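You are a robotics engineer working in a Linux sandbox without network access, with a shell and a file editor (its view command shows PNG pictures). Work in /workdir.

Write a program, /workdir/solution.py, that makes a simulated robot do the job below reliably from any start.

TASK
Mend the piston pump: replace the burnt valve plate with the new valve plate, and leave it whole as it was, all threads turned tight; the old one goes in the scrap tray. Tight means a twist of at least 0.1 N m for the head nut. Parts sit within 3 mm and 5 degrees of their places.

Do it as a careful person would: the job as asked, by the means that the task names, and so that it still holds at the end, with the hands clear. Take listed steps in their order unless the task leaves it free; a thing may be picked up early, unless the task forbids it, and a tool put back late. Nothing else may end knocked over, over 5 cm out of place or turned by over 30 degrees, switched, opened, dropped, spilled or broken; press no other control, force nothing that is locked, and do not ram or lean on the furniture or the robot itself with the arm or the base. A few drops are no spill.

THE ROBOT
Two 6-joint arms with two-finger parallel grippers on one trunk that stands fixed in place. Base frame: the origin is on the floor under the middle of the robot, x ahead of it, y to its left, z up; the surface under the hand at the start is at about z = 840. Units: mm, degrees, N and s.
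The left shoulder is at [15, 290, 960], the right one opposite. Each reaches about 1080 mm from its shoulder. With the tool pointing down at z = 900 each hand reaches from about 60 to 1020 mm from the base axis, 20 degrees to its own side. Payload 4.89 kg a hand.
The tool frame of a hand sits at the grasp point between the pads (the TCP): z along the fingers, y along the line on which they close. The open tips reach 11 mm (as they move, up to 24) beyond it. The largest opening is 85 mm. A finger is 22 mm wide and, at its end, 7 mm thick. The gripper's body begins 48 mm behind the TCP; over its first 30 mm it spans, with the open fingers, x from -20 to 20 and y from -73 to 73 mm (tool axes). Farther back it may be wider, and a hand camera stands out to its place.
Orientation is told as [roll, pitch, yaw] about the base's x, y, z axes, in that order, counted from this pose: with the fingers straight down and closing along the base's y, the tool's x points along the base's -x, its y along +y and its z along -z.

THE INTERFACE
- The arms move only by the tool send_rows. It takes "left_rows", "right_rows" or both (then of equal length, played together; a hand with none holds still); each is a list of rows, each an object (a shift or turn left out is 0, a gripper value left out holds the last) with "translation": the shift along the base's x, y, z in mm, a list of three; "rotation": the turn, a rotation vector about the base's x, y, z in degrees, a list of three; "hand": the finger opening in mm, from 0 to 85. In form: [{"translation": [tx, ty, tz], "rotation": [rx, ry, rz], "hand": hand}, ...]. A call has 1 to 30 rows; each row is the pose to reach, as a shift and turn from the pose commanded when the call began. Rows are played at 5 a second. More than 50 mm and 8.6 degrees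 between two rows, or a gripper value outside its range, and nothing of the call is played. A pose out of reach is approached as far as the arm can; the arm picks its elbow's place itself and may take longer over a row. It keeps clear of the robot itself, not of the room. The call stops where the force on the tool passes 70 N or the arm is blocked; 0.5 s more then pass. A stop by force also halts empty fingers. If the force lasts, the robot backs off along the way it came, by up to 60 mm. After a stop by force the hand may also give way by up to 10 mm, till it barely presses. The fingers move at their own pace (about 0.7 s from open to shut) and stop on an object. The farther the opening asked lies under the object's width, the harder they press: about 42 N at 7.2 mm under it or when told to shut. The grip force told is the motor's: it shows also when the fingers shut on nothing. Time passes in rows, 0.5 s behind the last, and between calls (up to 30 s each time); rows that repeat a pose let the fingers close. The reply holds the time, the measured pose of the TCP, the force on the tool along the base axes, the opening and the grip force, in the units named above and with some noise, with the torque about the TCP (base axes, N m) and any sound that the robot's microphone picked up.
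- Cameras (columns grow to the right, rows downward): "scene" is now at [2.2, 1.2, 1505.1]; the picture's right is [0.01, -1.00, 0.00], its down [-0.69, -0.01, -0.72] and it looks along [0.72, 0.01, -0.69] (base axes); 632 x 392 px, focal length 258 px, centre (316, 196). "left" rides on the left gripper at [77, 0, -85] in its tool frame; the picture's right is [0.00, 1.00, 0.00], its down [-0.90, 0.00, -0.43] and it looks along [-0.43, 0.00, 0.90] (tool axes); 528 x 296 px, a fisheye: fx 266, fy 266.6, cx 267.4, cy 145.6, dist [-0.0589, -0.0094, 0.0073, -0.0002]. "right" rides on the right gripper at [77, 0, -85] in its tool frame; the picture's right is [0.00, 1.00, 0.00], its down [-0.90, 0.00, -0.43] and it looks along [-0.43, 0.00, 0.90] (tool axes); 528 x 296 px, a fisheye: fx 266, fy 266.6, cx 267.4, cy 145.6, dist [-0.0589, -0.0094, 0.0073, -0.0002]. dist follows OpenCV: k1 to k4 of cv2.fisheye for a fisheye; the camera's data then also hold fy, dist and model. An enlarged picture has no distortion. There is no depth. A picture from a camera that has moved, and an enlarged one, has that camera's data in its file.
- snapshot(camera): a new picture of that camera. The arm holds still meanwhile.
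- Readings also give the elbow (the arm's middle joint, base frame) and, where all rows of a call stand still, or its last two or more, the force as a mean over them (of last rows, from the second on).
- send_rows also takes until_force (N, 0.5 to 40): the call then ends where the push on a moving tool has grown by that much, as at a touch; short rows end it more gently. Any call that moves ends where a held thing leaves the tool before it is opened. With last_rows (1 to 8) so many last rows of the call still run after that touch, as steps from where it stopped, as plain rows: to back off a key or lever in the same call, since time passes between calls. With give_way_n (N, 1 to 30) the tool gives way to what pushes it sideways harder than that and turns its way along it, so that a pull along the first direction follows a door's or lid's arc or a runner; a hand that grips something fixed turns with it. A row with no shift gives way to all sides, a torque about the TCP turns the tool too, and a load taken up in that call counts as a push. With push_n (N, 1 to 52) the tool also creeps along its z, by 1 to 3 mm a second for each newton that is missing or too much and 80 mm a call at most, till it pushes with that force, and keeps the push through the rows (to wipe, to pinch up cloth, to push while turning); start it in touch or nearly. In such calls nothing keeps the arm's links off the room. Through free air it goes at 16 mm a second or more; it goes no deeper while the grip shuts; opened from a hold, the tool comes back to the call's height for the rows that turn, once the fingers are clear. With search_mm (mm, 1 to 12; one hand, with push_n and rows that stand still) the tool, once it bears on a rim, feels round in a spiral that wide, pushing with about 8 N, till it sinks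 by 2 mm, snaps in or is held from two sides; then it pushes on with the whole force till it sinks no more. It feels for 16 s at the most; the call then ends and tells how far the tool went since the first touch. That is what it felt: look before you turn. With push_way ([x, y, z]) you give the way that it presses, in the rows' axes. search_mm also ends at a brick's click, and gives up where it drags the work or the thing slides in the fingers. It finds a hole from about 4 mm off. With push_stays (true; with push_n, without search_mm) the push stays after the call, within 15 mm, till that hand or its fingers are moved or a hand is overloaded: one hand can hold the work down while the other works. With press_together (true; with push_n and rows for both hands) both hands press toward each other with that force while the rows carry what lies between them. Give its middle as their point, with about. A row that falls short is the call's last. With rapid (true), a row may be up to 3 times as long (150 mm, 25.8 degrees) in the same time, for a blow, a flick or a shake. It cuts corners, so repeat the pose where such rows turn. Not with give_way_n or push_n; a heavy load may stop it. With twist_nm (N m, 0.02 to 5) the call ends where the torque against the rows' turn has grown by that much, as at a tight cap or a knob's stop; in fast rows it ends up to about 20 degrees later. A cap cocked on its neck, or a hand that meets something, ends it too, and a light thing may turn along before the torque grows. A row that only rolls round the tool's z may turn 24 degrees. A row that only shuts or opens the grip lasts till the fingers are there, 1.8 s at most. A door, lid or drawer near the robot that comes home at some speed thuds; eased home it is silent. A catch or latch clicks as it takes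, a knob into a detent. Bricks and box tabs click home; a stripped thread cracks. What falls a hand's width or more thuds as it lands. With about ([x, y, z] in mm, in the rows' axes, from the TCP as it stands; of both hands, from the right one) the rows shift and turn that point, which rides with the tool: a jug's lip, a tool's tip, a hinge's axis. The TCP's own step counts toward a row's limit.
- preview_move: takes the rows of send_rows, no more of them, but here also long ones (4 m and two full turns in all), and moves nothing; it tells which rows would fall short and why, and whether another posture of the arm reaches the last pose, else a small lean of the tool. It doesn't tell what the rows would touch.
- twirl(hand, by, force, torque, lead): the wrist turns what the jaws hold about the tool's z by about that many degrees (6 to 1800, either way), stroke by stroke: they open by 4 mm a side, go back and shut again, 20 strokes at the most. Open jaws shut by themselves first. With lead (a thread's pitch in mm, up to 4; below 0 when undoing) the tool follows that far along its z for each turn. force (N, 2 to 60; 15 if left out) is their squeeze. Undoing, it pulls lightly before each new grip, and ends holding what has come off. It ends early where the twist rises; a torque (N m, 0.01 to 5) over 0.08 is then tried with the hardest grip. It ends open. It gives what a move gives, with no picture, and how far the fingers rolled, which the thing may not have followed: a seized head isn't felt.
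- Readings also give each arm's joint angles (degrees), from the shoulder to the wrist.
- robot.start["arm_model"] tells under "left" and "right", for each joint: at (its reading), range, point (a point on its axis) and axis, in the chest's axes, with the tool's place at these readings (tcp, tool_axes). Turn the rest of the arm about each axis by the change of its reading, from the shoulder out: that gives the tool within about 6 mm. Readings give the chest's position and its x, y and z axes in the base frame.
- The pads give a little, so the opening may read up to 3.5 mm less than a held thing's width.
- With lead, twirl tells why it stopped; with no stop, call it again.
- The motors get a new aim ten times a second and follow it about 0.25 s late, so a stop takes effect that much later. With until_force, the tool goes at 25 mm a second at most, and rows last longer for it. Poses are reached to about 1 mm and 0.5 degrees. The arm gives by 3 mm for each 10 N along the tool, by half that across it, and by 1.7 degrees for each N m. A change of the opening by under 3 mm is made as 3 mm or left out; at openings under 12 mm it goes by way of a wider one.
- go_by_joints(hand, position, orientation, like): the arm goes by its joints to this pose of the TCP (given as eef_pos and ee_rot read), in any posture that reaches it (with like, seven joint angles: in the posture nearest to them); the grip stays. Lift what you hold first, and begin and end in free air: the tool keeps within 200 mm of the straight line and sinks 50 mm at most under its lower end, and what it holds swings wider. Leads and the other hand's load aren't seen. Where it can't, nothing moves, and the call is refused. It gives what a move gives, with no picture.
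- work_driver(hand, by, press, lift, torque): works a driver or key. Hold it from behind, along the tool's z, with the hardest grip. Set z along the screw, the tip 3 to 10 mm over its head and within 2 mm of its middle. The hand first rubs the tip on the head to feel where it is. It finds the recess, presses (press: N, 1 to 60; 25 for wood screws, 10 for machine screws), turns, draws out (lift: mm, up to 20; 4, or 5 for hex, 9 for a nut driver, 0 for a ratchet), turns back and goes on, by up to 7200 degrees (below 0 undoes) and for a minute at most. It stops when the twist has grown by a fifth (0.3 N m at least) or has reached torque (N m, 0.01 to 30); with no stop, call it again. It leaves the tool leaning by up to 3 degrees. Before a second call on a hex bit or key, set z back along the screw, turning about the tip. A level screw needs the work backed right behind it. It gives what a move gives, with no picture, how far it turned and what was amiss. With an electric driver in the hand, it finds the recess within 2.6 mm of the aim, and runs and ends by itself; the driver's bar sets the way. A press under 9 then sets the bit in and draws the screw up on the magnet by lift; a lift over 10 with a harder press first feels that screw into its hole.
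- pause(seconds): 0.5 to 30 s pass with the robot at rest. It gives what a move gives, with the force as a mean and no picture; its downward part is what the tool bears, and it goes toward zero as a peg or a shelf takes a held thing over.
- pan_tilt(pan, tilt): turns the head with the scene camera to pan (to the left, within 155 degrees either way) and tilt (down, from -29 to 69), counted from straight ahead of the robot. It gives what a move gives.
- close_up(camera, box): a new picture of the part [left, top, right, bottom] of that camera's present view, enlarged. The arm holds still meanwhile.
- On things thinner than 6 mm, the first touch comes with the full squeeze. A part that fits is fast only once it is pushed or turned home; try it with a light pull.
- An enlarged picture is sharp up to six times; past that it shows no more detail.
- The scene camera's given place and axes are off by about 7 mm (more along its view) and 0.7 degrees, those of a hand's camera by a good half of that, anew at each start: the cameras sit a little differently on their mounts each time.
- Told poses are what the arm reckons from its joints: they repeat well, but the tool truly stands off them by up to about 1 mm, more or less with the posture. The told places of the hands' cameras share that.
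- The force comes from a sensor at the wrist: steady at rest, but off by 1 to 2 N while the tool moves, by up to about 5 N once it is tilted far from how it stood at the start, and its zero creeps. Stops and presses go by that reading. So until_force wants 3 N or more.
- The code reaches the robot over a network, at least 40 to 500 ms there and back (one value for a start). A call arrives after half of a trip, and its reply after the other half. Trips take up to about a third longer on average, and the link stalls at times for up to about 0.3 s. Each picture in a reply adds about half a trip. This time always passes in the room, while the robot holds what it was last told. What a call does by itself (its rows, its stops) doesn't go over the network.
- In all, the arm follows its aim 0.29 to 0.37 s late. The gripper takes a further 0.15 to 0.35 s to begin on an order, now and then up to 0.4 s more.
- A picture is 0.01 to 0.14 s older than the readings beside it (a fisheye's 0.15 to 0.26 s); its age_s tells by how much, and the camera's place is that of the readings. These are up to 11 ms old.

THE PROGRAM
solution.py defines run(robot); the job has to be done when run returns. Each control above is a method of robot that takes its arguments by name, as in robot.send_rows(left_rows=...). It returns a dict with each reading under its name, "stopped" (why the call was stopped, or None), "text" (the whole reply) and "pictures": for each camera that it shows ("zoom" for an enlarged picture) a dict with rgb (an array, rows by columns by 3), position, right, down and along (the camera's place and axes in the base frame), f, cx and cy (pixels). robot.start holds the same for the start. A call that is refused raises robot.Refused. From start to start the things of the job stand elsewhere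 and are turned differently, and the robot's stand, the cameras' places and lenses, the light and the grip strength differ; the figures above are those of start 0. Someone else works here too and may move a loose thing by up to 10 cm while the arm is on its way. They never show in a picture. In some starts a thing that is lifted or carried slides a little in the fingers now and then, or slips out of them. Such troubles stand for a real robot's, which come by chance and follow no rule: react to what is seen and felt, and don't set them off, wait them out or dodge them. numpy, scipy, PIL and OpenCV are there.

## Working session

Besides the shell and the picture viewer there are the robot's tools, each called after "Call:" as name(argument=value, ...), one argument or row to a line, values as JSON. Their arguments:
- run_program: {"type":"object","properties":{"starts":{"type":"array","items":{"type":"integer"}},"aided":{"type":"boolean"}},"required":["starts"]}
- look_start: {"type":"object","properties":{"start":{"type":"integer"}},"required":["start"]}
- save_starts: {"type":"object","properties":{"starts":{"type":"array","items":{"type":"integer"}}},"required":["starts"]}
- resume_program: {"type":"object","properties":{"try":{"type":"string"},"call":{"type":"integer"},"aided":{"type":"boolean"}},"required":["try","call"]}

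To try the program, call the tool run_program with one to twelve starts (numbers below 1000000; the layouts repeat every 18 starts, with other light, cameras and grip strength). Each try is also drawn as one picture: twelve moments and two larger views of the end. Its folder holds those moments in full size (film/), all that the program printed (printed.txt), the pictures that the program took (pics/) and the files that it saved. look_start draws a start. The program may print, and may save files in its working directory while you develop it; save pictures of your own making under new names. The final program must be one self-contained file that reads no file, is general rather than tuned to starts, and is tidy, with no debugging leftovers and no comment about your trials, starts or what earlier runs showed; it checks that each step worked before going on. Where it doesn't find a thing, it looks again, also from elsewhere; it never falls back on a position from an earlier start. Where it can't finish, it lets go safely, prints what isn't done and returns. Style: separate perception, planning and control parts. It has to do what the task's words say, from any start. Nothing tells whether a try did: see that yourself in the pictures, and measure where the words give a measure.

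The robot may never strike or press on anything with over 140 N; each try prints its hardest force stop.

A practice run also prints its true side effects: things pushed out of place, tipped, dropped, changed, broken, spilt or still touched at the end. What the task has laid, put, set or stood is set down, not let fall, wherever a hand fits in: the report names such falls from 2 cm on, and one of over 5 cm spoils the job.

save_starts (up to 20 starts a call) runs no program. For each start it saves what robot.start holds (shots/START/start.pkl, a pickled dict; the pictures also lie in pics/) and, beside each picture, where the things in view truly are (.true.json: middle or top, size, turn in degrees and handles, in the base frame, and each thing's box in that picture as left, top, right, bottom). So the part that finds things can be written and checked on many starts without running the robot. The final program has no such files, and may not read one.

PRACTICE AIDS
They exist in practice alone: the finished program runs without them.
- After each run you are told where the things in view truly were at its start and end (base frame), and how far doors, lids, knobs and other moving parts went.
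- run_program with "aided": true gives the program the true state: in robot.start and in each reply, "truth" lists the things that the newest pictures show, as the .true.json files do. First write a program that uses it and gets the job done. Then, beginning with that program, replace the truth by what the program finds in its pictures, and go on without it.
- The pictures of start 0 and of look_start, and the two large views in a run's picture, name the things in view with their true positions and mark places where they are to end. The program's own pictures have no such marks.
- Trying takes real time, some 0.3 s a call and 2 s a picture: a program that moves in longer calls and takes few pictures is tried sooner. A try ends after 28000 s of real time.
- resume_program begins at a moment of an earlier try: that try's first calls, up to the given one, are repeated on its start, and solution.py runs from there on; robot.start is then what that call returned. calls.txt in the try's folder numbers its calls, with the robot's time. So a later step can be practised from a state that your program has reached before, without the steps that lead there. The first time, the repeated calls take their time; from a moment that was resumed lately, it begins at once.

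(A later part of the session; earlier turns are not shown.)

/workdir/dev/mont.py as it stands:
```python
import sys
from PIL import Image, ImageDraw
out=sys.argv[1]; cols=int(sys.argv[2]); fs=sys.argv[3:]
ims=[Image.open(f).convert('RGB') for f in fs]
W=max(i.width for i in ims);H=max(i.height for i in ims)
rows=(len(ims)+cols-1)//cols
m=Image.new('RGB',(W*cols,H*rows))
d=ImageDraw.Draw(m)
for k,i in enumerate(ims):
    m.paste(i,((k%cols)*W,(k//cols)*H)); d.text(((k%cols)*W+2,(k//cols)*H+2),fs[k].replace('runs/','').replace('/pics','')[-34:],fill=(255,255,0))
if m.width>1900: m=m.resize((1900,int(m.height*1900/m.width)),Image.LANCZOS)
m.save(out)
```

Call:
run_program(
  starts=[1],
  aided=true,
)

```text
start 1: the program crashed; ended at 377 s after 155 calls; force stops 0; side effects: ve nut on the floor; picture: runs/023_start1/film.png
truly, at the start (base frame, mm): valve plate middle [892.0, 67.0, 857.0], turned 78.0 degrees; pad head middle [725.0, 0.0, 1000.0], turned 180.0 degrees; head nut middle [697.0, -34.0, 1015.0], turned -180.0 degrees; head nut middle [753.0, -34.0, 1015.0], turned -180.0 degrees; head nut middle [759.0, 28.0, 1015.0], turned -180.0 degrees; head nut middle [691.0, 28.0, 1015.0], turned -180.0 degrees; scrap top [542.0, 75.0, 846.0], turned 180.0 degrees; vice jaw middle [260.0, 10.0, 910.0], slid to 0.0 (shut 0.0, open 80.0); scrap tray middle [542.0, 75.0, 856.0], turned 180.0 degrees
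truly, at the end (base frame, mm): pad head middle [725.0, 0.0, 1000.0], turned -180.0 degrees; head nut middle [503.0, -89.0, 851.0], turned -143.0 degrees; head nut middle [464.0, -138.0, 849.0], turned -43.0 degrees; burnt valve plate middle [725.0, 0.0, 983.0], turned 180.0 degrees; scrap top [542.0, 75.0, 846.0], turned 180.0 degrees; piston pump leaflet middle [772.0, -228.0, 947.0], turned -168.0 degrees; vice jaw middle [260.0, 10.0, 910.0], slid to 0.0 (shut 0.0, open 80.0); left carton flap middle [613.0, -775.0, 1081.0], turned to 100.0 degrees (shut 0.0, open 190.0); vice screw bar middle [185.0, 10.0, 886.0], turned to 0.0 degrees (shut 0.0, open 200.0); scrap tray middle [542.0, 75.0, 856.0], turned 180.0 degrees
truly, parts that move: vice jaw slides from 0 (shut) to 80 (open) mm: 0 at the start, 0 to 0 on the way, 0 at the end; left carton flap turns from 0 (shut) to 190 (open) degrees: 100 at the start, 100 to 100 on the way, 100 at the end; spare ring pliers grip turns from 0 (shut) to 9 (open) degrees: -0 at the start, -0 to -0 on the way, -0 at the end; vice screw bar turns from 0 (shut) to 200 (open) degrees: 0 at the start, 0 to 0 on the way, 0 at the end
fingers<clasp<undo 1 [691.6, 28.3, 1041.7] [-0.2, 0.2, 179.8] F [0.7, -0.7, 1.0] Tz 0.03 w 12.7 31   real 423
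144 311.3 l undo 15 [691.5, 28.1, 1042.8] [0.1, -0.1, 133.7] F [0.2, -0.5, -9.5] Tz -0.02 w 12.7 31   real 434
145 319.2 l undo 30 [691.5, 28.1, 1043.2] [0.1, 0.1, 133.7] F [0.1, -0.3, -7.0] Tz -0.04 w 12.7 31   real 449
146 326.9 l undo 30 [691.4, 28.2, 1042.6] [0.1, -0.1, 133.6] F [-0.1, -0.9, -9.2] Tz -0.01 w 12.7 31   real 461
147 334.8 l undo 30 [691.4, 28.2, 1043.3] [-0.1, -0.1, 133.5] F [0.1, -0.5, -7.3] Tz 0.0 w 12.7 32   real 472
148 343.0 l undo 30 [691.4, 28.1, 1043.0] [-0.1, 0.1, 133.6] F [-0.3, -0.6, -6.7] Tz -0.02 w 12.7 31   real 484
149 350.9 l undo 30 [691.3, 28.2, 1042.8] [0.0, 0.0, 133.6] F [0.4, -1.2, -6.9] Tz -0.02 w 12.7 31   real 495
150 358.6 l undo 30 [691.6, 28.0, 1042.7] [0.2, 0.1, 133.6] F [0.1, -0.3, -8.8] Tz 0.0 w 12.7 31   real 507
151 366.5 l undo 30 [691.4, 28.3, 1046.4] [0.1, 0.2, 133.5] F [-0.4, -0.1, 0.4] Tz -0.01 w 12.7 31   real 517
152 367.9 l feel<undo 3 [691.5, 28.2, 1053.6] [0.2, 0.2, 133.4] F [-0.1, -0.5, -0.4] Tz -0.02 w 12.7 31   real 519
153 372.8 l move<travel<go 21 [392.9, -138.7, 1077.0] [0.0, 0.0, -22.6] F [0.1, 0.6, -0.1] Tz -0.01 w 12.7 31   real 528
154 374.8 l  6 [392.5, -357.6, 1076.0] [0.0, -0.3, -22.5] F [0.0, 0.0, 0.5] Tz 0.0 w 85.2 0  {'heard': 'thud'} real 530
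155 376.7 l move<travel<go 5 [443.3, -298.2, 1078.6] [-0.1, -0.2, -22.5] F [-0.5, -0.8, 0.7] Tz -0.02 w 85.2 0   real 532
Traceback (most recent call last):
  File "solution.py", line 1346, in run
    job.go(job.view_pose(xy,1079,az,70),85);arm.snapshot()
    ~~~~~~^^^^^^^^^^^^^^^^^^^^^^^^^^^^^^^^^
  File "solution.py", line 798, in go
    self.active.travel(target, self.site.travel_height(hold), opening)
    ~~~~~~~~~~~~~~~~~~^^^^^^^^^^^^^^^^^^^^^^^^^^^^^^^^^^^^^^^^^^^^^^^^
  File "solution.py", line 712, in travel
    self.move(*legs, *([over] if over[2] > target[2] + 1 else []), target, opening=opening)
    ~~~~~~~~~^^^^^^^^^^^^^^^^^^^^^^^^^^^^^^^^^^^^^^^^^^^^^^^^^^^^^^^^^^^^^^^^^^^^^^^^^^^^^^
  File "solution.py", line 702, in move
    self.glide(rows)
    ~~~~~~~~~~^^^^^^
  File "solution.py", line 687, in glide
    raise Trouble("the hand fell short of its pose")
<run_path>.Trouble: the hand fell short of its pose
```

```bash
cd /workdir && grep "DROP\|could not" runs/023_start1/printed.txt | cut -c1-300; ls runs/023_start1/pics | grep png | tr '\n' ' '
```

```text
DROP 0 204 40 [ 504. -199.] {'name': 'head nut', 'centre': [503.0, -89.0, 851.0], 'size': [17.0, 17.0, 18.0], 'yaw': -143.0, 'tilt': 0, 'foot_top_z': [842.0, 860.0]}
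the head nut could not be picked up
DROP 1 204 0 [ 384. -198.] {'name': 'head nut', 'centre': [384.0, -199.0, 849.0], 'size': [17.0, 17.0, 18.0], 'yaw': -82.0, 'tilt': 0, 'foot_top_z': [840.0, 858.0]}
DROP 1 204 40 [ 384. -198.] {'name': 'head nut', 'centre': [503.0, -89.0, 851.0], 'size': [17.0, 17.0, 18.0], 'yaw': -143.0, 'tilt': 0, 'foot_top_z': [842.0, 860.0]}
000_left.png 000_right.png 000_scene.png 003_scene.png 006_zoom.png 008_zoom.png 011_zoom.png 013_zoom.png 015_zoom.png 018_zoom.png 020_zoom.png 051_left.png 052_zoom.png 056_zoom.png 059_left.png 060_zoom.png 064_zoom.png 067_left.png 068_zoom.png 072_zoom.png 075_left.png 076_zoom.png 080_zoom.png 083_left.png 084_zoom.png 088_zoom.png 091_left.png 092_zoom.png 096_zoom.png 099_left.png 100_zoom.png 104_zoom.png 107_left.png 108_zoom.png 111_zoom.png 115_left.png 116_zoom.png 137_left.png 138_zoom.png 142_zoom.png 151_left.png 152_zoom.png 155_zoom.png 158_left.png 160_left.png 163_left.png 165_left.png 168_left.png 171_left.png 
```

```bash
cd /workdir; sed -n '/^33 /,/^52 /p' runs/023_start1/printed.txt | cut -c1-200; grep -n -B8 -A22 "DROP 1 204 40" runs/023_start1/printed.txt | cut -c1-220; P=runs/023_start1/pics; python3 dev/mont.py pics/a.png 3 $P/051_left.png $P/137_left.png $P/151_left.png $P/158_left.png $P/165_left.png $P/171_left.png $P/052_zoom.png $P/056_zoom.png $P/060_zoom.png
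```

```text
33 98.4 l feel<undo 3 [759.3, 28.0, 1053.0] [0.1, 0.0, 135.1] F [0.4, -0.4, -0.2] Tz -0.02 w 12.7 31   real 147
34 102.9 l move<travel<go 19 [504.1, -38.7, 1077.0] [0.0, 0.0, -22.2] F [0.3, -0.5, 0.1] Tz -0.01 w 12.7 31   real 154
35 104.8 l  6 [503.6, -279.0, 1077.0] [0.0, 0.0, -22.5] F [-0.4, 0.1, 0.1] Tz -0.03 w 84.8 0  {'heard': 'thud'} real 157
36 106.2 l move<travel<go 3 [568.6, -225.2, 1079.3] [-0.2, 0.1, -22.6] F [-0.3, -0.7, 0.3] Tz -0.02 w 84.8 0   real 158
37 snapshot snapshot {'camera': 'left'} real 158
DROP 0 204 40 [ 504. -199.] {'name': 'head nut', 'centre': [503.0, -89.0, 851.0], 'size': [17.0, 17.0, 18.0], 'yaw': -143.0, 'tilt': 0, 'foot_top_z': [842.0, 860.0]}
38 close_up close_up {'camera': 'left', 'box': [309, 0, 389, 80]} real 159
39 109.2 l move<travel<go 10 [502.9, -88.9, 1075.1] [-0.2, -0.1, -44.6] F [-0.3, -0.7, 0.0] Tz -0.01 w 84.8 0   real 161
40 110.7 l move<pick 4 [503.0, -89.5, 919.1] [-0.1, 0.1, -44.6] F [-0.4, -1.2, 1.1] Tz 0.0 w 84.8 0   real 163
41 close_up close_up<measure<pick {'camera': 'left', 'box': [225, 97, 313, 185]} real 163
    find_nuts [[503.0, -89.0], 838.9, 14] -> [[498.59, -86.0]] 0.0s
    measure_nut [[498.59, -86.0], 838.9] -> None 0.1s
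42 112.4 l move<pick 4 [503.2, -88.7, 1076.7] [-0.1, -0.1, -44.6] F [-0.5, -0.6, -0.2] Tz -0.02 w 84.8 0   real 165
43 114.1 l move<travel<go 5 [557.9, -131.6, 1077.8] [-0.1, 0.1, -37.7] F [-0.1, -0.2, 0.8] Tz -0.01 w 84.8 0   real 166
44 snapshot snapshot<search<pick {'camera': 'left'} real 167
    find_nuts [[503.0, -89.0], 838.9, 150] -> [[500.5, -88.57]] 0.0s
45 close_up close_up<measure<search {'camera': 'left', 'box': [226, 0, 306, 80]} real 167
    find_nuts [[500.5, -88.57], 838.9, 12] -> [[500.92, -87.22]] 0.0s
    measure_nut [[500.92, -87.22], 838.9] -> [501.18, -87.39, 2.82] 0.0s
46 116.8 l move<travel<go 8 [501.3, -86.9, 1075.3] [-0.1, -0.1, -57.2] F [0.0, -1.0, 0.3] Tz -0.01 w 84.8 0   real 169
47 118.3 l move<pick 4 [501.5, -87.5, 920.1] [0.3, -0.1, -57.3] F [-0.3, -0.6, 0.7] Tz -0.02 w 84.8 0   real 171
48 close_up close_up<measure<pick {'camera': 'left', 'box': [222, 96, 311, 185]} real 172
    find_nuts [[501.18, -87.39], 838.9, 14] -> [[499.55, -85.0]] 0.0s
    measure_nut [[499.55, -85.0], 838.9] -> None 0.0s
49 120.0 l move<pick 4 [501.2, -87.1, 1076.2] [0.3, -0.2, -57.3] F [-0.4, -0.1, -0.4] Tz -0.01 w 84.8 0   real 173
50 121.8 l move<travel<go 5 [556.4, -129.9, 1078.0] [0.0, 0.3, -37.3] F [-0.3, 0.0, 0.2] Tz -0.01 w 84.8 0   real 174
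51 snapshot snapshot<search<pick {'camera': 'left'} real 175
    find_nuts [[501.18, -87.39], 838.9, 150] -> [[500.28, -88.07]] 0.0s
52 close_up close_up<measure<search {'camera': 'left', 'box': [226, 0, 306, 80]} real 176
183-115 254.0 l feel<reach_down<pick 10 [384.1, -198.6, 872.3] [0.0, 0.1, -23.3] F [0.0, -0.1, 0.9] Tz -0.01 w 25.6 0   real 359
184-116 255.3 l fingers<clasp<pick 1 [384.1, -198.5, 871.9] [0.0, 0.1, -23.3] F [-0.8, -0.6, 0.9] Tz -0.01 w 13.3 31   real 360
185-117 256.6 l move<pick 3 [384.2, -198.5, 897.3] [0.0, 0.1, -23.3] F [-0.6, -0.5, 0.7] Tz -0.02 w 13.3 31   real 363
186-118 258.7 l move<pick 7 [384.0, -198.7, 1076.6] [0.0, 0.1, -23.3] F [0.1, -1.1, 0.0] Tz -0.02 w 13.3 30   real 367
187-119 261.2 l move<travel<go 9 [383.7, -38.1, 1076.6] [0.0, 0.2, 7.5] F [0.2, -1.2, 0.2] Tz -0.02 w 13.3 31   real 372
188-120 263.2 l  6 [384.0, -278.3, 1077.1] [0.0, -0.3, 7.6] F [-0.4, -0.5, 0.3] Tz -0.04 w 85.2 0  {'heard': 'thud, thud, thud'} real 374
189-121 265.3 l move<travel<go 7 [449.0, -224.8, 1079.7] [-0.2, -0.2, -22.4] F [-0.5, -0.7, -0.6] Tz -0.02 w 85.2 0   real 376
190-122 snapshot snapshot {'camera': 'left'} real 377
191:DROP 1 204 40 [ 384. -198.] {'name': 'head nut', 'centre': [503.0, -89.0, 851.0], 'size': [17.0, 17.0, 18.0], 'yaw': -143.0, 'tilt': 0, 'foot_top_z': [842.0, 860.0]}
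192-123 close_up close_up {'camera': 'left', 'box': [338, 51, 418, 131]} real 378
193-124 267.7 l move<travel<go 7 [503.5, -88.9, 1075.3] [-0.1, -0.1, -23.4] F [-0.1, -0.6, 1.0] Tz -0.03 w 85.2 0   real 380
194-125 269.4 l move<pick 4 [503.1, -89.4, 919.5] [0.1, -0.1, -23.4] F [-0.2, -0.6, 0.7] Tz -0.03 w 85.2 0   real 381
195-126 close_up close_up<measure<pick {'camera': 'left', 'box': [223, 96, 312, 185]} real 382
196-    find_nuts [[503.0, -89.0], 838.9, 14] -> [] 0.0s
197-127 271.1 l move<pick 4 [503.4, -88.6, 1076.2] [0.1, -0.2, -23.4] F [-0.2, -0.4, 0.2] Tz -0.02 w 85.2 0   real 384
198-128 272.8 l move<travel<go 5 [558.5, -131.7, 1077.7] [0.1, 0.0, -37.3] F [-1.2, -0.7, 0.5] Tz -0.03 w 85.2 0   real 385
199-129 snapshot snapshot<search<pick {'camera': 'left'} real 386
200-    find_nuts [[503.0, -89.0], 838.9, 150] -> [[500.12, -87.49]] 0.0s
201-130 275.1 l move<travel<go 7 [567.7, -62.4, 1077.8] [0.0, -0.1, 22.4] F [-0.2, -0.5, 0.9] Tz -0.02 w 85.2 0   real 388
202-131 snapshot snapshot<search<pick {'camera': 'left'} real 389
203-    find_nuts [[503.0, -89.0], 838.9, 150] -> [[499.61, -89.42]] 0.1s
204-132 280.2 l move<travel<go 21 [494.0, -158.3, 1077.2] [0.1, 0.0, -97.4] F [0.2, -0.5, 0.7] Tz -0.02 w 85.2 0   real 393
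205-133 snapshot snapshot<search<pick {'camera': 'left'} real 394
206-    find_nuts [[503.0, -89.0], 838.9, 150] -> [[502.52, -86.83]] 0.0s
207-134 283.9 l move<travel<go 14 [512.1, -19.3, 1078.3] [-0.2, 0.3, 82.6] F [-0.5, -0.8, 0.8] Tz -0.02 w 85.2 0   real 398
208-135 snapshot snapshot<search<pick {'camera': 'left'} real 398
209-    find_nuts [[503.0, -89.0], 838.9, 150] -> [[501.96, -91.25]] 0.0s
210-136 290.8 l move<travel<go 30 [512.2, -19.7, 1077.9] [0.1, 0.0, -149.9] F [-0.2, 0.3, 0.8] Tz -0.02 w 85.2 0   real 405
211-137 292.9 l move<travel<go 7 [438.1, -115.8, 1077.6] [0.0, 0.1, -157.4] F [0.6, -0.2, 0.3] Tz -0.01 w 85.2 0   real 406
212-138 snapshot snapshot<search<pick {'camera': 'left'} real 407
213-    find_nuts [[503.0, -89.0], 838.9, 150] -> [[505.03, -89.0]] 0.0s
```

View /workdir/pics/a.png

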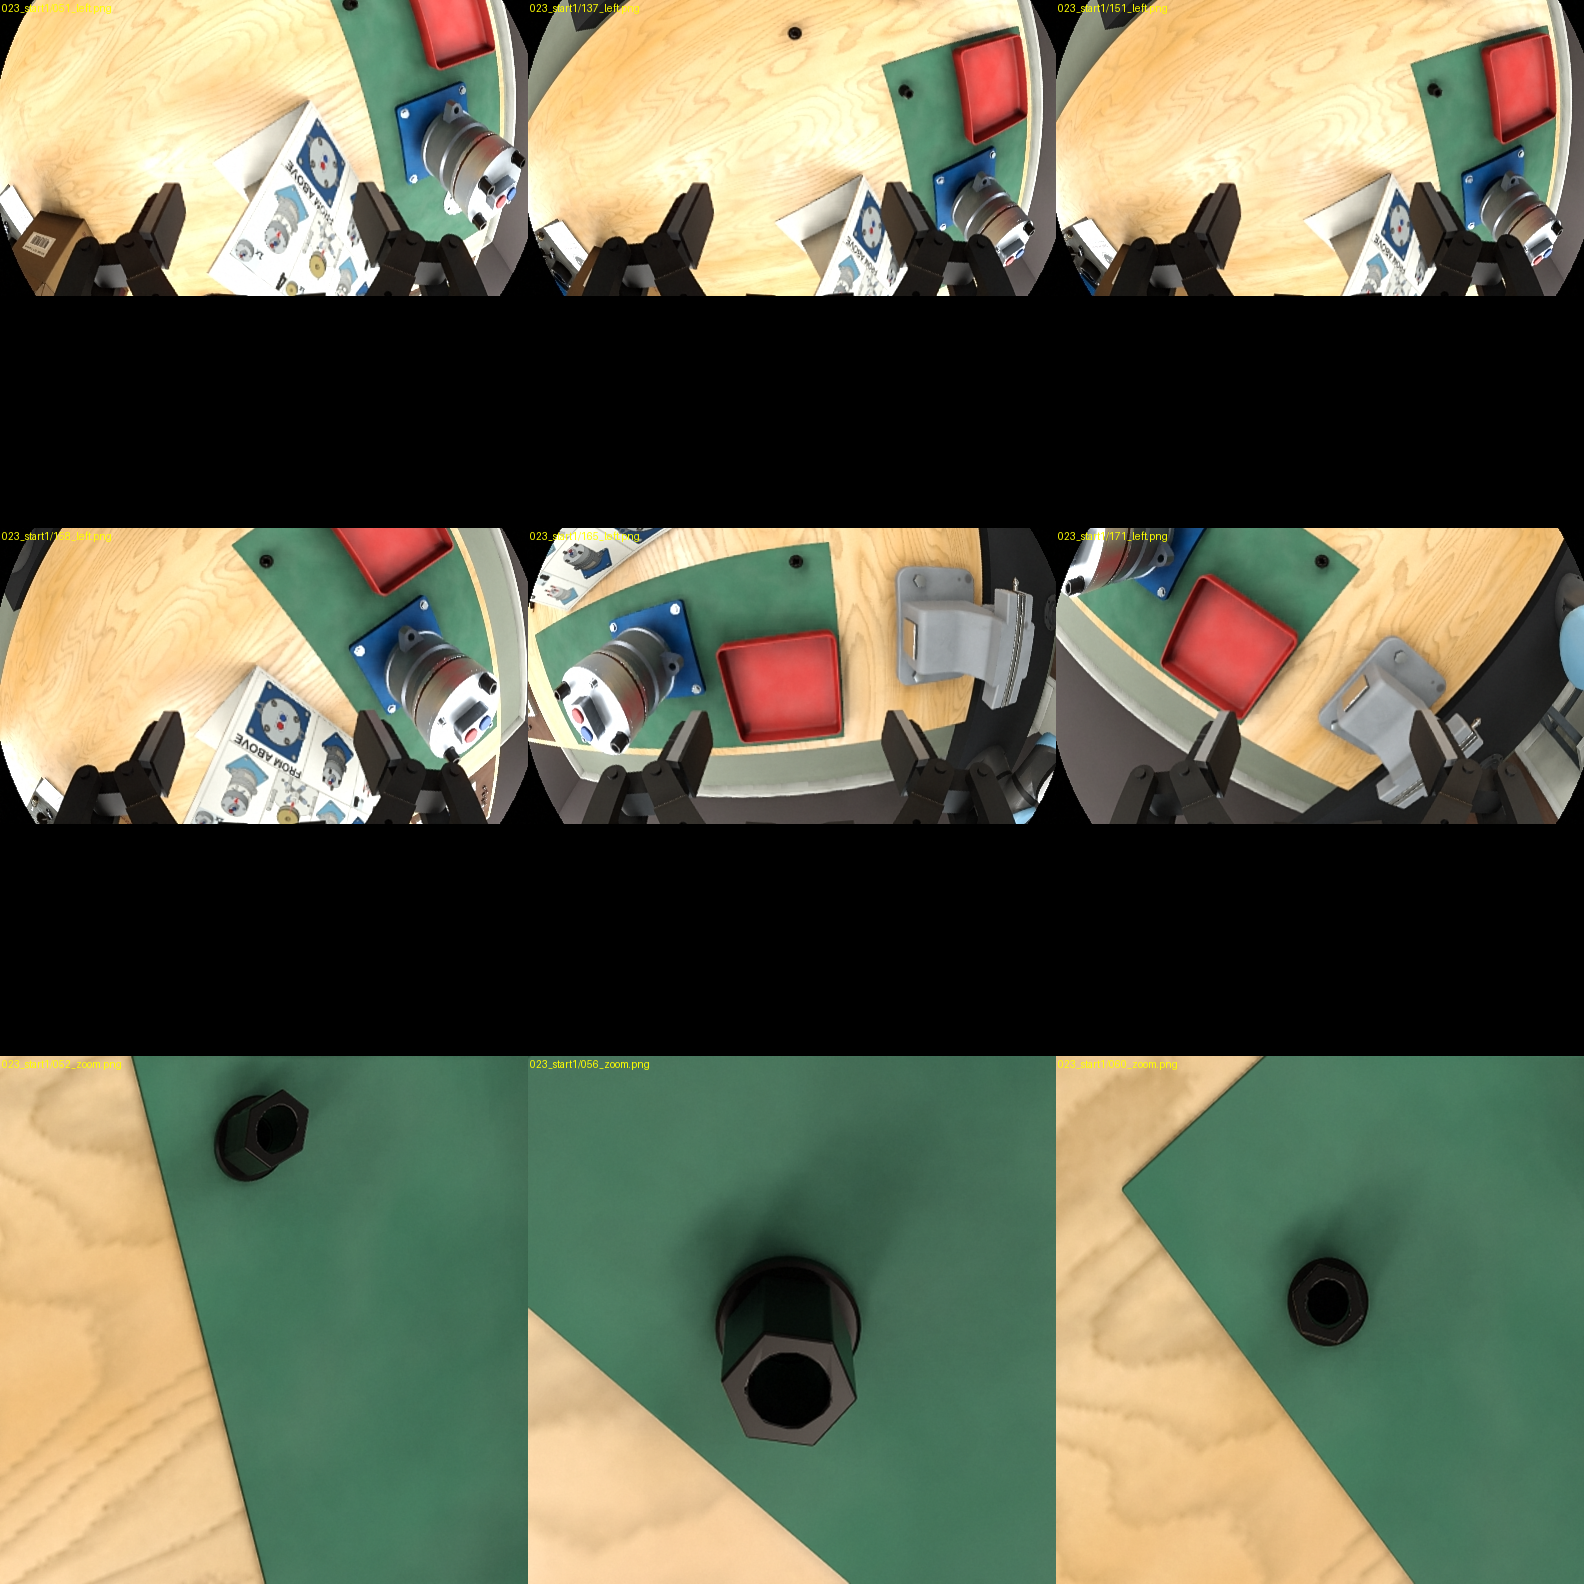

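```bash
cd /workdir && ls && wc -l src/*.py && cat dev/build.sh && cat src/a_model.py && cat src/b_perception.py
```

```text
__pycache__
dev
pics
runs
shots
solution.py
src
start0
  129 src/a_model.py
  289 src/b_perception.py
  196 src/c_planning.py
  130 src/d_control.py
  548 src/e_job.py
 1292 total
#!/bin/bash
# build.sh [extra files...]
cd /workdir; cat src/a_model.py src/b_perception.py src/c_planning.py src/d_control.py src/e_job.py "$@" > solution.py; python3 -m py_compile solution.py && wc -l solution.py
"""Replace the burnt valve plate of the piston pump.

One arm undoes the four head nuts, lays head and oil baffle aside, puts the burnt plate in
the scrap tray, fits the new plate and builds the pump up again.

The file has five parts: the model, perception, planning, control and the job itself.
Units are mm, degrees, N and N m. A pose is [x, y, z, yaw, lean about x, lean about y].
"""
from dataclasses import dataclass
from functools import partial

import cv2
import numpy as np
from scipy.optimize import least_squares, minimize
from scipy.spatial.transform import Rotation

# ======================================================================================
# Model: the shapes of robot and parts
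# ======================================================================================

BENCH = 840.0           # rough height of the bench, refined by touch
MAT = 2.0               # thickness of the mat
TIP = 24.8              # reach of the nearly shut fingertips beyond the TCP
OPEN = 85.0
YAW_RANGE = 168.0       # usable roll of the hand to either side of the arm's azimuth

# Heights on the pump, above the bench.
PLATE_SEAT, HEAD_SEAT, BAFFLE_SEAT, NUT_SEAT = 128.0, 132.0, 147.0, 166.0
PIN_TOP, STUD_TOP, PUMP_TOP = 159.0, 175.0, 192.0
PUMP_RADIUS = 62.0
BASE_SIDE = TRAY_SIDE = 150.0
TRAY_FLOOR, TRAY_RIM = 6.0, 30.0

STUD_CIRCLE = 44.0
STUD_ANGLES = (40.0, 230.0, 140.0, 310.0)       # crosswise; uneven, so parts fit one way only
PITCH = 1.25
CAP_OFFSET = 10.5                               # red cap at -y, blue cap at +y of the head


class Trouble(Exception):
    """A step did not work."""


class Slipped(Trouble):
    """The held part has left the fingers."""


def heading(angle):
    angle = np.radians(angle)
    return np.stack([np.cos(angle), np.sin(angle)], -1)


def bearing(vector):
    return np.degrees(np.arctan2(vector[1], vector[0]))


def turned(xy, angle):
    xy = np.asarray(xy, float)
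    return xy[..., :1] * heading(angle) + xy[..., 1:2] * heading(angle + 90)


def wrap(angle, period=360.0):
    return (angle + period / 2) % period - period / 2


def distance(a, b):
    return np.linalg.norm(np.asarray(a, float)[..., :2] - np.asarray(b, float)[..., :2], axis=-1)


def pose(xy, z, yaw, lean=(0.0, 0.0)):
    return np.array([xy[0], xy[1], z, yaw, *lean], float)


def shifted(start, xy=(0.0, 0.0), z=0.0, yaw=0.0):
    return start + pose(xy, z, yaw)


def at_height(start, z):
    return shifted(start, z=z - start[2])


def tool_axes(where):
    """The tool's x, y and z in the base frame, as columns."""
    lean = Rotation.from_rotvec([where[4], where[5], 0], degrees=True)
    roll = Rotation.from_euler("z", where[3], degrees=True)
    return (lean * roll).as_matrix() * [-1, 1, -1]


@dataclass(frozen=True)
class Kind:
    """A sort of part. Heights count from its foot."""
    height: float
    radius: float
    seat: float             # height of its foot on the pump, above the bench
    hold: float             # height of the TCP while it is held
    width: float            # finger opening while it is held
    opening: float          # finger opening on the way to it
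    grip_yaw: float         # yaw of the hand against the part's own angle ...
    grip_step: float        # ... and the step in which that grip repeats
    room: float             # radius to keep free round it on the bench
    circles: tuple = ()     # round edges seen from above as (x, y, z, radius), the rim first


HOLES = tuple((*STUD_CIRCLE * heading(a), 4.0, 4.6) for a in STUD_ANGLES)
PORTS = tuple((*36.0 * heading(a), 4.0, 3.2) for a in (0, 90, 180, 270))
PLATE = Kind(height=31, radius=53, seat=PLATE_SEAT, hold=33, width=16.7, opening=30,
             grip_yaw=0, grip_step=180, room=65, circles=((0, 0, 4.0, 53.0), *HOLES, *PORTS))
HEAD = Kind(height=56, radius=53, seat=HEAD_SEAT, hold=61, width=25.8, opening=42,
            grip_yaw=90, grip_step=180, room=80,
            circles=((0, 0, 34.0, 53.0), (0, -CAP_OFFSET, 56.0, 8.5), (0, CAP_OFFSET, 56.0, 8.5)))
BAFFLE = Kind(height=11, radius=22, seat=BAFFLE_SEAT, hold=24, width=42.2, opening=54,
              grip_yaw=0, grip_step=180, room=42, circles=((0, 0, 11.0, 21.1), (0, 0, 11.0, 5.4)))
NUT = Kind(height=18, radius=8.5, seat=NUT_SEAT, hold=33, width=12.9, opening=26,
           grip_yaw=0, grip_step=60, room=24)


@dataclass(eq=False)
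class Part:
    """One part and where it was last seen or put."""
    name: str
    kind: Kind
    xy: np.ndarray = None
    foot: float = 0.0
    angle: float = 0.0
    on_pump: bool = False
    home: np.ndarray = None     # its place on the pump
    spot: np.ndarray = None     # the place on the bench that is kept free for it


# ======================================================================================
# Perception: from pictures to places
# ======================================================================================

NO_FIX = np.zeros(7)


class View:
    """A picture with its camera. `fix` corrects the mount: shift, turn and focal length."""

    def __init__(self, picture, fix=NO_FIX):
        self.picture = picture
        left, _, right = np.linalg.svd(np.array([picture[k] for k in ("right", "down", "along")]).T)
        axes = left @ right
        self.origin = np.asarray(picture["position"], float) + axes @ fix[:3]
        self.axes = axes @ Rotation.from_rotvec(fix[3:6], degrees=True).as_matrix()
        self.focal = (1 + fix[6]) * np.array([picture["f"], picture.get("fy", picture["f"])])
        self.centre = np.array([picture["cx"], picture["cy"]])

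    def project(self, points):
        local = (np.asarray(points, float) - self.origin) @ self.axes
        flat = local[..., :2] / np.maximum(local[..., 2:], 1.0)
        if "dist" in self.picture:
            spread = np.linalg.norm(flat, axis=-1, keepdims=True) + 1e-12
            angle = np.arctan(spread)
            flat = flat / spread * angle * np.polyval([*self.picture["dist"][::-1], 1], angle ** 2)
        return flat * self.focal + self.centre

    def on_plane(self, pixels, z):
        """Where the rays of an undistorted picture meet the level z."""
        rays = np.c_[(pixels - self.centre) / self.focal, np.ones(len(pixels))] @ self.axes.T
        return self.origin[:2] + rays[:, :2] * ((z - self.origin[2]) / rays[:, 2:])

    def colours(self, xy, z):
        """The colours seen at a 2-D array of points on the level z."""
        pixels = self.project(np.dstack([xy, np.full(xy.shape[:2], z)])).astype(np.float32)
        rgb = np.asarray(self.picture["rgb"], np.float32)
        return cv2.remap(rgb, pixels[..., 0], pixels[..., 1], cv2.INTER_LINEAR)


class Chart:
    """A square of the level z as if seen from straight above; columns are x, rows are y."""

    def __init__(self, view, centre, half, z, cell):
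        steps = np.arange(-half, half + cell / 2, cell)
        self.cell = cell
        self.xy = np.dstack(np.meshgrid(centre[0] + steps, centre[1] + steps))
        self.rgb = view.colours(self.xy, z)

    def sample(self, layer, xy):
        cells = ((xy - self.xy[0, 0]) / self.cell).reshape(len(xy), -1, 2).astype(np.float32)
        found = cv2.remap(layer.astype(np.float32), cells[..., 0], cells[..., 1], cv2.INTER_LINEAR)
        return found.reshape(xy.shape[:-1])

    def tinted(self, tint):
        """Mask of the cells that have one of the bench's colours, in light or shade."""
        red, green, blue = cv2.split(cv2.GaussianBlur(self.rgb, (0, 0), 0.8) + 3)
        if tint == "green":
            return (green > 1.3 * red) & (green > 1.07 * blue)
        if tint == "red":
            return (red > 1.7 * green) & (red > 1.7 * blue)
        if tint == "blue":
            return (blue > 1.6 * red) & (blue > 1.15 * green)
        return (red > 1.22 * blue) & (green > 1.1 * blue) & (red > 0.98 * green) & (red < 1.6 * green)

    def blobs(self, mask):
        """The connected pieces of a mask, the largest first."""
        count, labels, stats, _ = cv2.connectedComponentsWithStats(mask.astype(np.uint8))
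        order = sorted(range(1, count), key=lambda i: -stats[i, cv2.CC_STAT_AREA])
        return [labels == i for i in order[:40]]

    def room(self, mask):
        """For each cell, the distance to the nearest cell outside the mask."""
        return self.cell * cv2.distanceTransform(mask.astype(np.uint8), cv2.DIST_L2, 5)

    def roundness(self, radius):
        """For each cell, how much of a circle round it is lined by edges (up to 1)."""
        smooth = cv2.GaussianBlur(np.log(self.rgb + 25), (0, 0), 1.2)
        along_x = cv2.Sobel(smooth, cv2.CV_32F, 1, 0) / 8
        along_y = cv2.Sobel(smooth, cv2.CV_32F, 0, 1) / 8
        strength = (along_x ** 2 + along_y ** 2).sum(2) + 0.04 ** 2
        doubled = (along_x ** 2 - along_y ** 2).sum(2), 2 * (along_x * along_y).sum(2)
        size = int(radius / self.cell) + 3
        rows, columns = np.mgrid[-size:size + 1, -size:size + 1]
        ring = np.exp(-(np.hypot(rows, columns) - radius / self.cell) ** 2)
        ring, twice = ring / ring.sum(), 2 * np.arctan2(rows, columns)
        return sum(cv2.filter2D(layer / strength, -1, ring * wave(twice), borderType=cv2.BORDER_CONSTANT)
                   for layer, wave in zip(doubled, (np.cos, np.sin)))


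def in_square(xy, centre, angle, side):
    return np.abs(turned(xy - centre, -angle)).max(-1) < side / 2


def find_pump(view):
    """Rough place of the pump in a scene picture: the square blue base on the green mat."""
    chart = Chart(view, (700, 0), 900, BENCH + 8, 5.0)
    blue, green = (chart.tinted(tint).astype(np.float32) for tint in ("blue", "green"))
    steps = chart.cell * np.arange(-32, 33)
    window = np.dstack(np.meshgrid(steps, steps))

    def share(layer, area):
        return cv2.filter2D(layer, -1, area / area.sum(), borderType=cv2.BORDER_CONSTANT)

    score = np.zeros(blue.shape)
    for angle in range(0, 90, 9):
        base = in_square(window, 0, angle, BASE_SIDE)
        margin = in_square(window, 0, angle, BASE_SIDE + 50) & ~base
        score = np.maximum(score, np.minimum(share(blue - green, base), share(green - blue, margin)))
    if score.max() < 0.08:
        return None
    best = chart.xy.reshape(-1, 2)[score.argmax()]
    return chart.xy[(score > 0.85 * score.max()) & (distance(chart.xy, best) < 60)].mean(0)


def find_tray(view, near, within):
    """Middle and angle of the red tray, and whether all of it is in view."""
    chart = Chart(view, near, within + TRAY_SIDE, BENCH + TRAY_RIM - 8, 3.0)
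    for piece in chart.blobs(chart.tinted("red"))[:1]:
        if piece.sum() * chart.cell ** 2 > 0.1 * TRAY_SIDE ** 2:
            middle, size, angle = cv2.minAreaRect(chart.xy[piece].astype(np.float32))
            return np.array(middle), angle, bool(np.abs(np.array(size) - TRAY_SIDE).max() < 16)
    return None


def bare_bench(view, near):
    """A chart of the bench with the masks of bare mat and of bare mat or wood."""
    chart = Chart(view, near, 640, BENCH, 5.0)
    mat = chart.tinted("green")
    bare = cv2.morphologyEx((mat | chart.tinted("wood")).astype(np.uint8), cv2.MORPH_CLOSE, np.ones((4, 4))) > 0
    pale = (chart.rgb.min(2) > 150) & (chart.rgb[..., 0] > 1.03 * chart.rgb[..., 2])
    glare = pale & (chart.room(bare | pale) > 30)       # paper is pale too, but has print close by
    return chart, cv2.morphologyEx(mat.astype(np.uint8), cv2.MORPH_OPEN, np.ones((3, 3))) > 0, bare | glare


def find_discs(view, kind, near, foot, within, count=1):
    """The likeliest middles of a round part near a place."""
    _, _, z, radius = kind.circles[0]
    chart = Chart(view, near, within + radius + 8, foot + z, 1.0 if within < 60 else 1.5)
    score = chart.roundness(radius) * (distance(chart.xy, near) <= within)
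    found = []
    while len(found) < count and score.max() > 0.22:
        found.append(chart.xy.reshape(-1, 2)[score.argmax()])
        score = score * (distance(chart.xy, found[-1]) > radius)
    return found


def head_angle(view, xy, foot):
    """The head's angle, from its red and blue caps."""
    chart = Chart(view, xy, 30, foot + HEAD.height, 0.5)
    red, _, blue = cv2.split(chart.rgb + 10)
    redness = cv2.blur((red - blue) / (red + blue), (15, 15))
    angles = np.arange(360.0)
    arms = CAP_OFFSET * heading(angles + 90)
    score = np.minimum(chart.sample(redness, xy - arms), -chart.sample(redness, xy + arms))
    if score.max() < 0.06:
        return None
    return bearing(heading(angles[score > 0.7 * score.max()]).sum(0))


def plate_angle(view, xy, foot):
    """A valve plate's angle, from the uneven ring of its holes."""
    _, _, z, radius = HOLES[0]
    chart = Chart(view, xy, 56, foot + z, 0.5)
    holes = cv2.dilate(chart.roundness(radius), np.ones((3, 3)))
    angles = np.arange(0.0, 360.0, 0.5)
    score = np.mean([chart.sample(holes, xy + STUD_CIRCLE * heading(angles + a)) for a in STUD_ANGLES], 0)
    best = angles[score.argmax()]
    rival = score[np.abs(wrap(angles - best)) > 20].max()
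    return best if score.max() > max(0.3, rival + 0.06) else None


def edge_pixels(view, kind, foot, place, span):
    """For each circle of a part at place (x, y, angle): the pixels of the edges near it."""
    found = []
    for x, y, z, radius in kind.circles:
        reach = min(span, radius / 2)
        offsets = np.arange(-reach - 0.4, reach + 0.45, 0.1)
        spokes = heading(np.linspace(0, 360, 90 if radius > 20 else 24, endpoint=False))
        xy = place[:2] + turned((x, y), place[2]) + spokes[:, None] * (radius + offsets)[:, None]
        colours = cv2.GaussianBlur(view.colours(xy, foot + z), (9, 1), 2.0)
        change = np.linalg.norm(colours[:, 8:] - colours[:, :-8], axis=2)
        edges = xy[np.arange(len(xy)), change.argmax(1) + 4][change.max(1) > 10]
        found.append(view.project(np.c_[edges, np.full(len(edges), foot + z)]))
    return found


def edge_errors(view, kind, foot, place, pixels):
    """How far each edge lies from its circle, circle by circle."""
    return [distance(view.on_plane(edges, foot + z), place[:2] + turned((x, y), place[2])) - radius
            for (x, y, z, radius), edges in zip(kind.circles, pixels)]


def measure_disc(view, kind, near, foot, within, angle=0.0, slack=0.6):
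    """Place (x, y, angle) of a head, plate or baffle in an enlarged picture, or None."""
    for xy in find_discs(view, kind, near, foot, within):
        if kind is not BAFFLE:
            angle = (head_angle if kind is HEAD else plate_angle)(view, xy, foot)
            if angle is None:
                return None
        place = np.r_[xy, angle]
        for span in (2.5 + slack, 0.9 + slack):
            pixels = edge_pixels(view, kind, foot, place, span)
            if len(pixels[0]) < 30:
                return None
            place = least_squares(lambda p: np.concatenate(edge_errors(view, kind, foot, p, pixels)),
                                  place, loss="cauchy", f_scale=slack / 2).x
        if (np.abs(edge_errors(view, kind, foot, place, pixels)[0]) < slack).sum() >= 36:
            return place
    return None


def calibrate(pictures, places, foot, known=None):
    """A hand camera's mount and the head's place, from views all round the head.

    With the head's place known, one view will do. Returns fix, place and how far the views disagree.
    """
    place = np.r_[np.mean(places, 0)[:2], bearing(heading(np.array(places)[:, 2]).sum(0))]
    fix = NO_FIX

    def errors(values):
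        rows = [edge_errors(View(picture, values[:7]), HEAD, foot, values[7:], edges)
                for picture, edges in zip(pictures, pixels)]
        doubts = values[:7] / [10, 10, 10, 1, 1, 1, 0.002]
        return np.concatenate([*(circle for row in rows for circle in row), doubts])

    for span in (4.0, 2.0, 1.5):
        pixels = [edge_pixels(View(picture, fix), HEAD, foot, own, span) for picture, own in zip(pictures, places)]
        if known is None:
            solved = least_squares(errors, np.r_[fix, place], loss="soft_l1", f_scale=span / 10)
            fix, place = solved.x[:7], solved.x[7:]
        else:
            solved = least_squares(lambda values: errors(np.r_[values, known]), fix, loss="soft_l1", f_scale=span / 10)
            fix, place = solved.x, known
        places = [place] * len(pictures)
    checks = [measure_disc(View(picture, fix), HEAD, place[:2], foot, 6) for picture in pictures]
    return fix, place, np.median([np.inf if own is None else distance(own, place) for own in checks])


def blackness(chart):
    """For each cell, from 1 where it is black to -1 where it is as bright as the bench."""
    level = chart.rgb.max(2)
    return np.clip((0.45 - level / np.median(level[level > 0])) / 0.12, -1, 1)


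def find_nuts(view, near, foot, within):
    """Rough places of the nut-sized black spots near a place, the nearest first."""
    chart = Chart(view, near, within + 30, foot + NUT.height / 2, 1.0)
    level = chart.rgb.max(2)
    ground = cv2.morphologyEx(cv2.blur(level, (3, 3)), cv2.MORPH_CLOSE, np.ones((35, 35)))
    black = cv2.morphologyEx((level < 0.45 * ground).astype(np.uint8), cv2.MORPH_OPEN, np.ones((5, 5)))
    spots = [chart.xy[piece] for piece in chart.blobs(black) if 130 < piece.sum() < 620]
    places = [spot.mean(0) for spot in spots if distance(spot, spot.mean(0)).max() < 20]
    return sorted((xy for xy in places if distance(xy, near) <= within), key=lambda xy: distance(xy, near))


def nut_solids(angle):
    """Corners of the flange and of the hexagon of an upright nut, from the middle of its foot."""
    flange = NUT.radius * heading(np.arange(0, 360, 15))
    hexagon = 7.5 * heading(angle + np.arange(0, 360, 60))
    return [np.vstack([np.c_[ring, np.full(len(ring), z)] for z in levels])
            for ring, levels in ((flange, (0, 2.5)), (hexagon, (2.5, NUT.height)))]


def measure_nut(view, near, foot):
    """Place (x, y, angle) of an upright nut from its outline, or None."""
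    chart = Chart(view, near, 26, foot, 0.2)
    black = blackness(chart)

    def outline(place):
        drawn = np.zeros(black.shape, np.uint8)
        for corners in nut_solids(place[2]):
            rays = corners + [*place[:2], foot] - view.origin
            xy = view.origin[:2] + rays[:, :2] * (foot - view.origin[2]) / rays[:, 2:]
            cells = np.round(16 * (xy - chart.xy[0, 0]) / chart.cell).astype(np.int32)
            cv2.fillConvexPoly(drawn, cv2.convexHull(cells), 255, cv2.LINE_AA, 4)
        return drawn / 255

    def refine(start):
        simplex = start + np.vstack([np.zeros(3), np.diag([1.5, 1.5, 12])])
        return minimize(lambda place: -(outline(place) * black).sum(), start, method="Nelder-Mead",
                        options={"initial_simplex": simplex, "xatol": 0.05, "fatol": 5})

    place = min((refine(np.r_[near, angle]) for angle in (0, 20, 40)), key=lambda result: result.fun).x
    inside = outline(place) > 0.5
    dark = (black > 0) & (chart.room(~inside) < 4)
    return place if (inside & dark).sum() > 0.8 * (inside | dark).sum() else None
```

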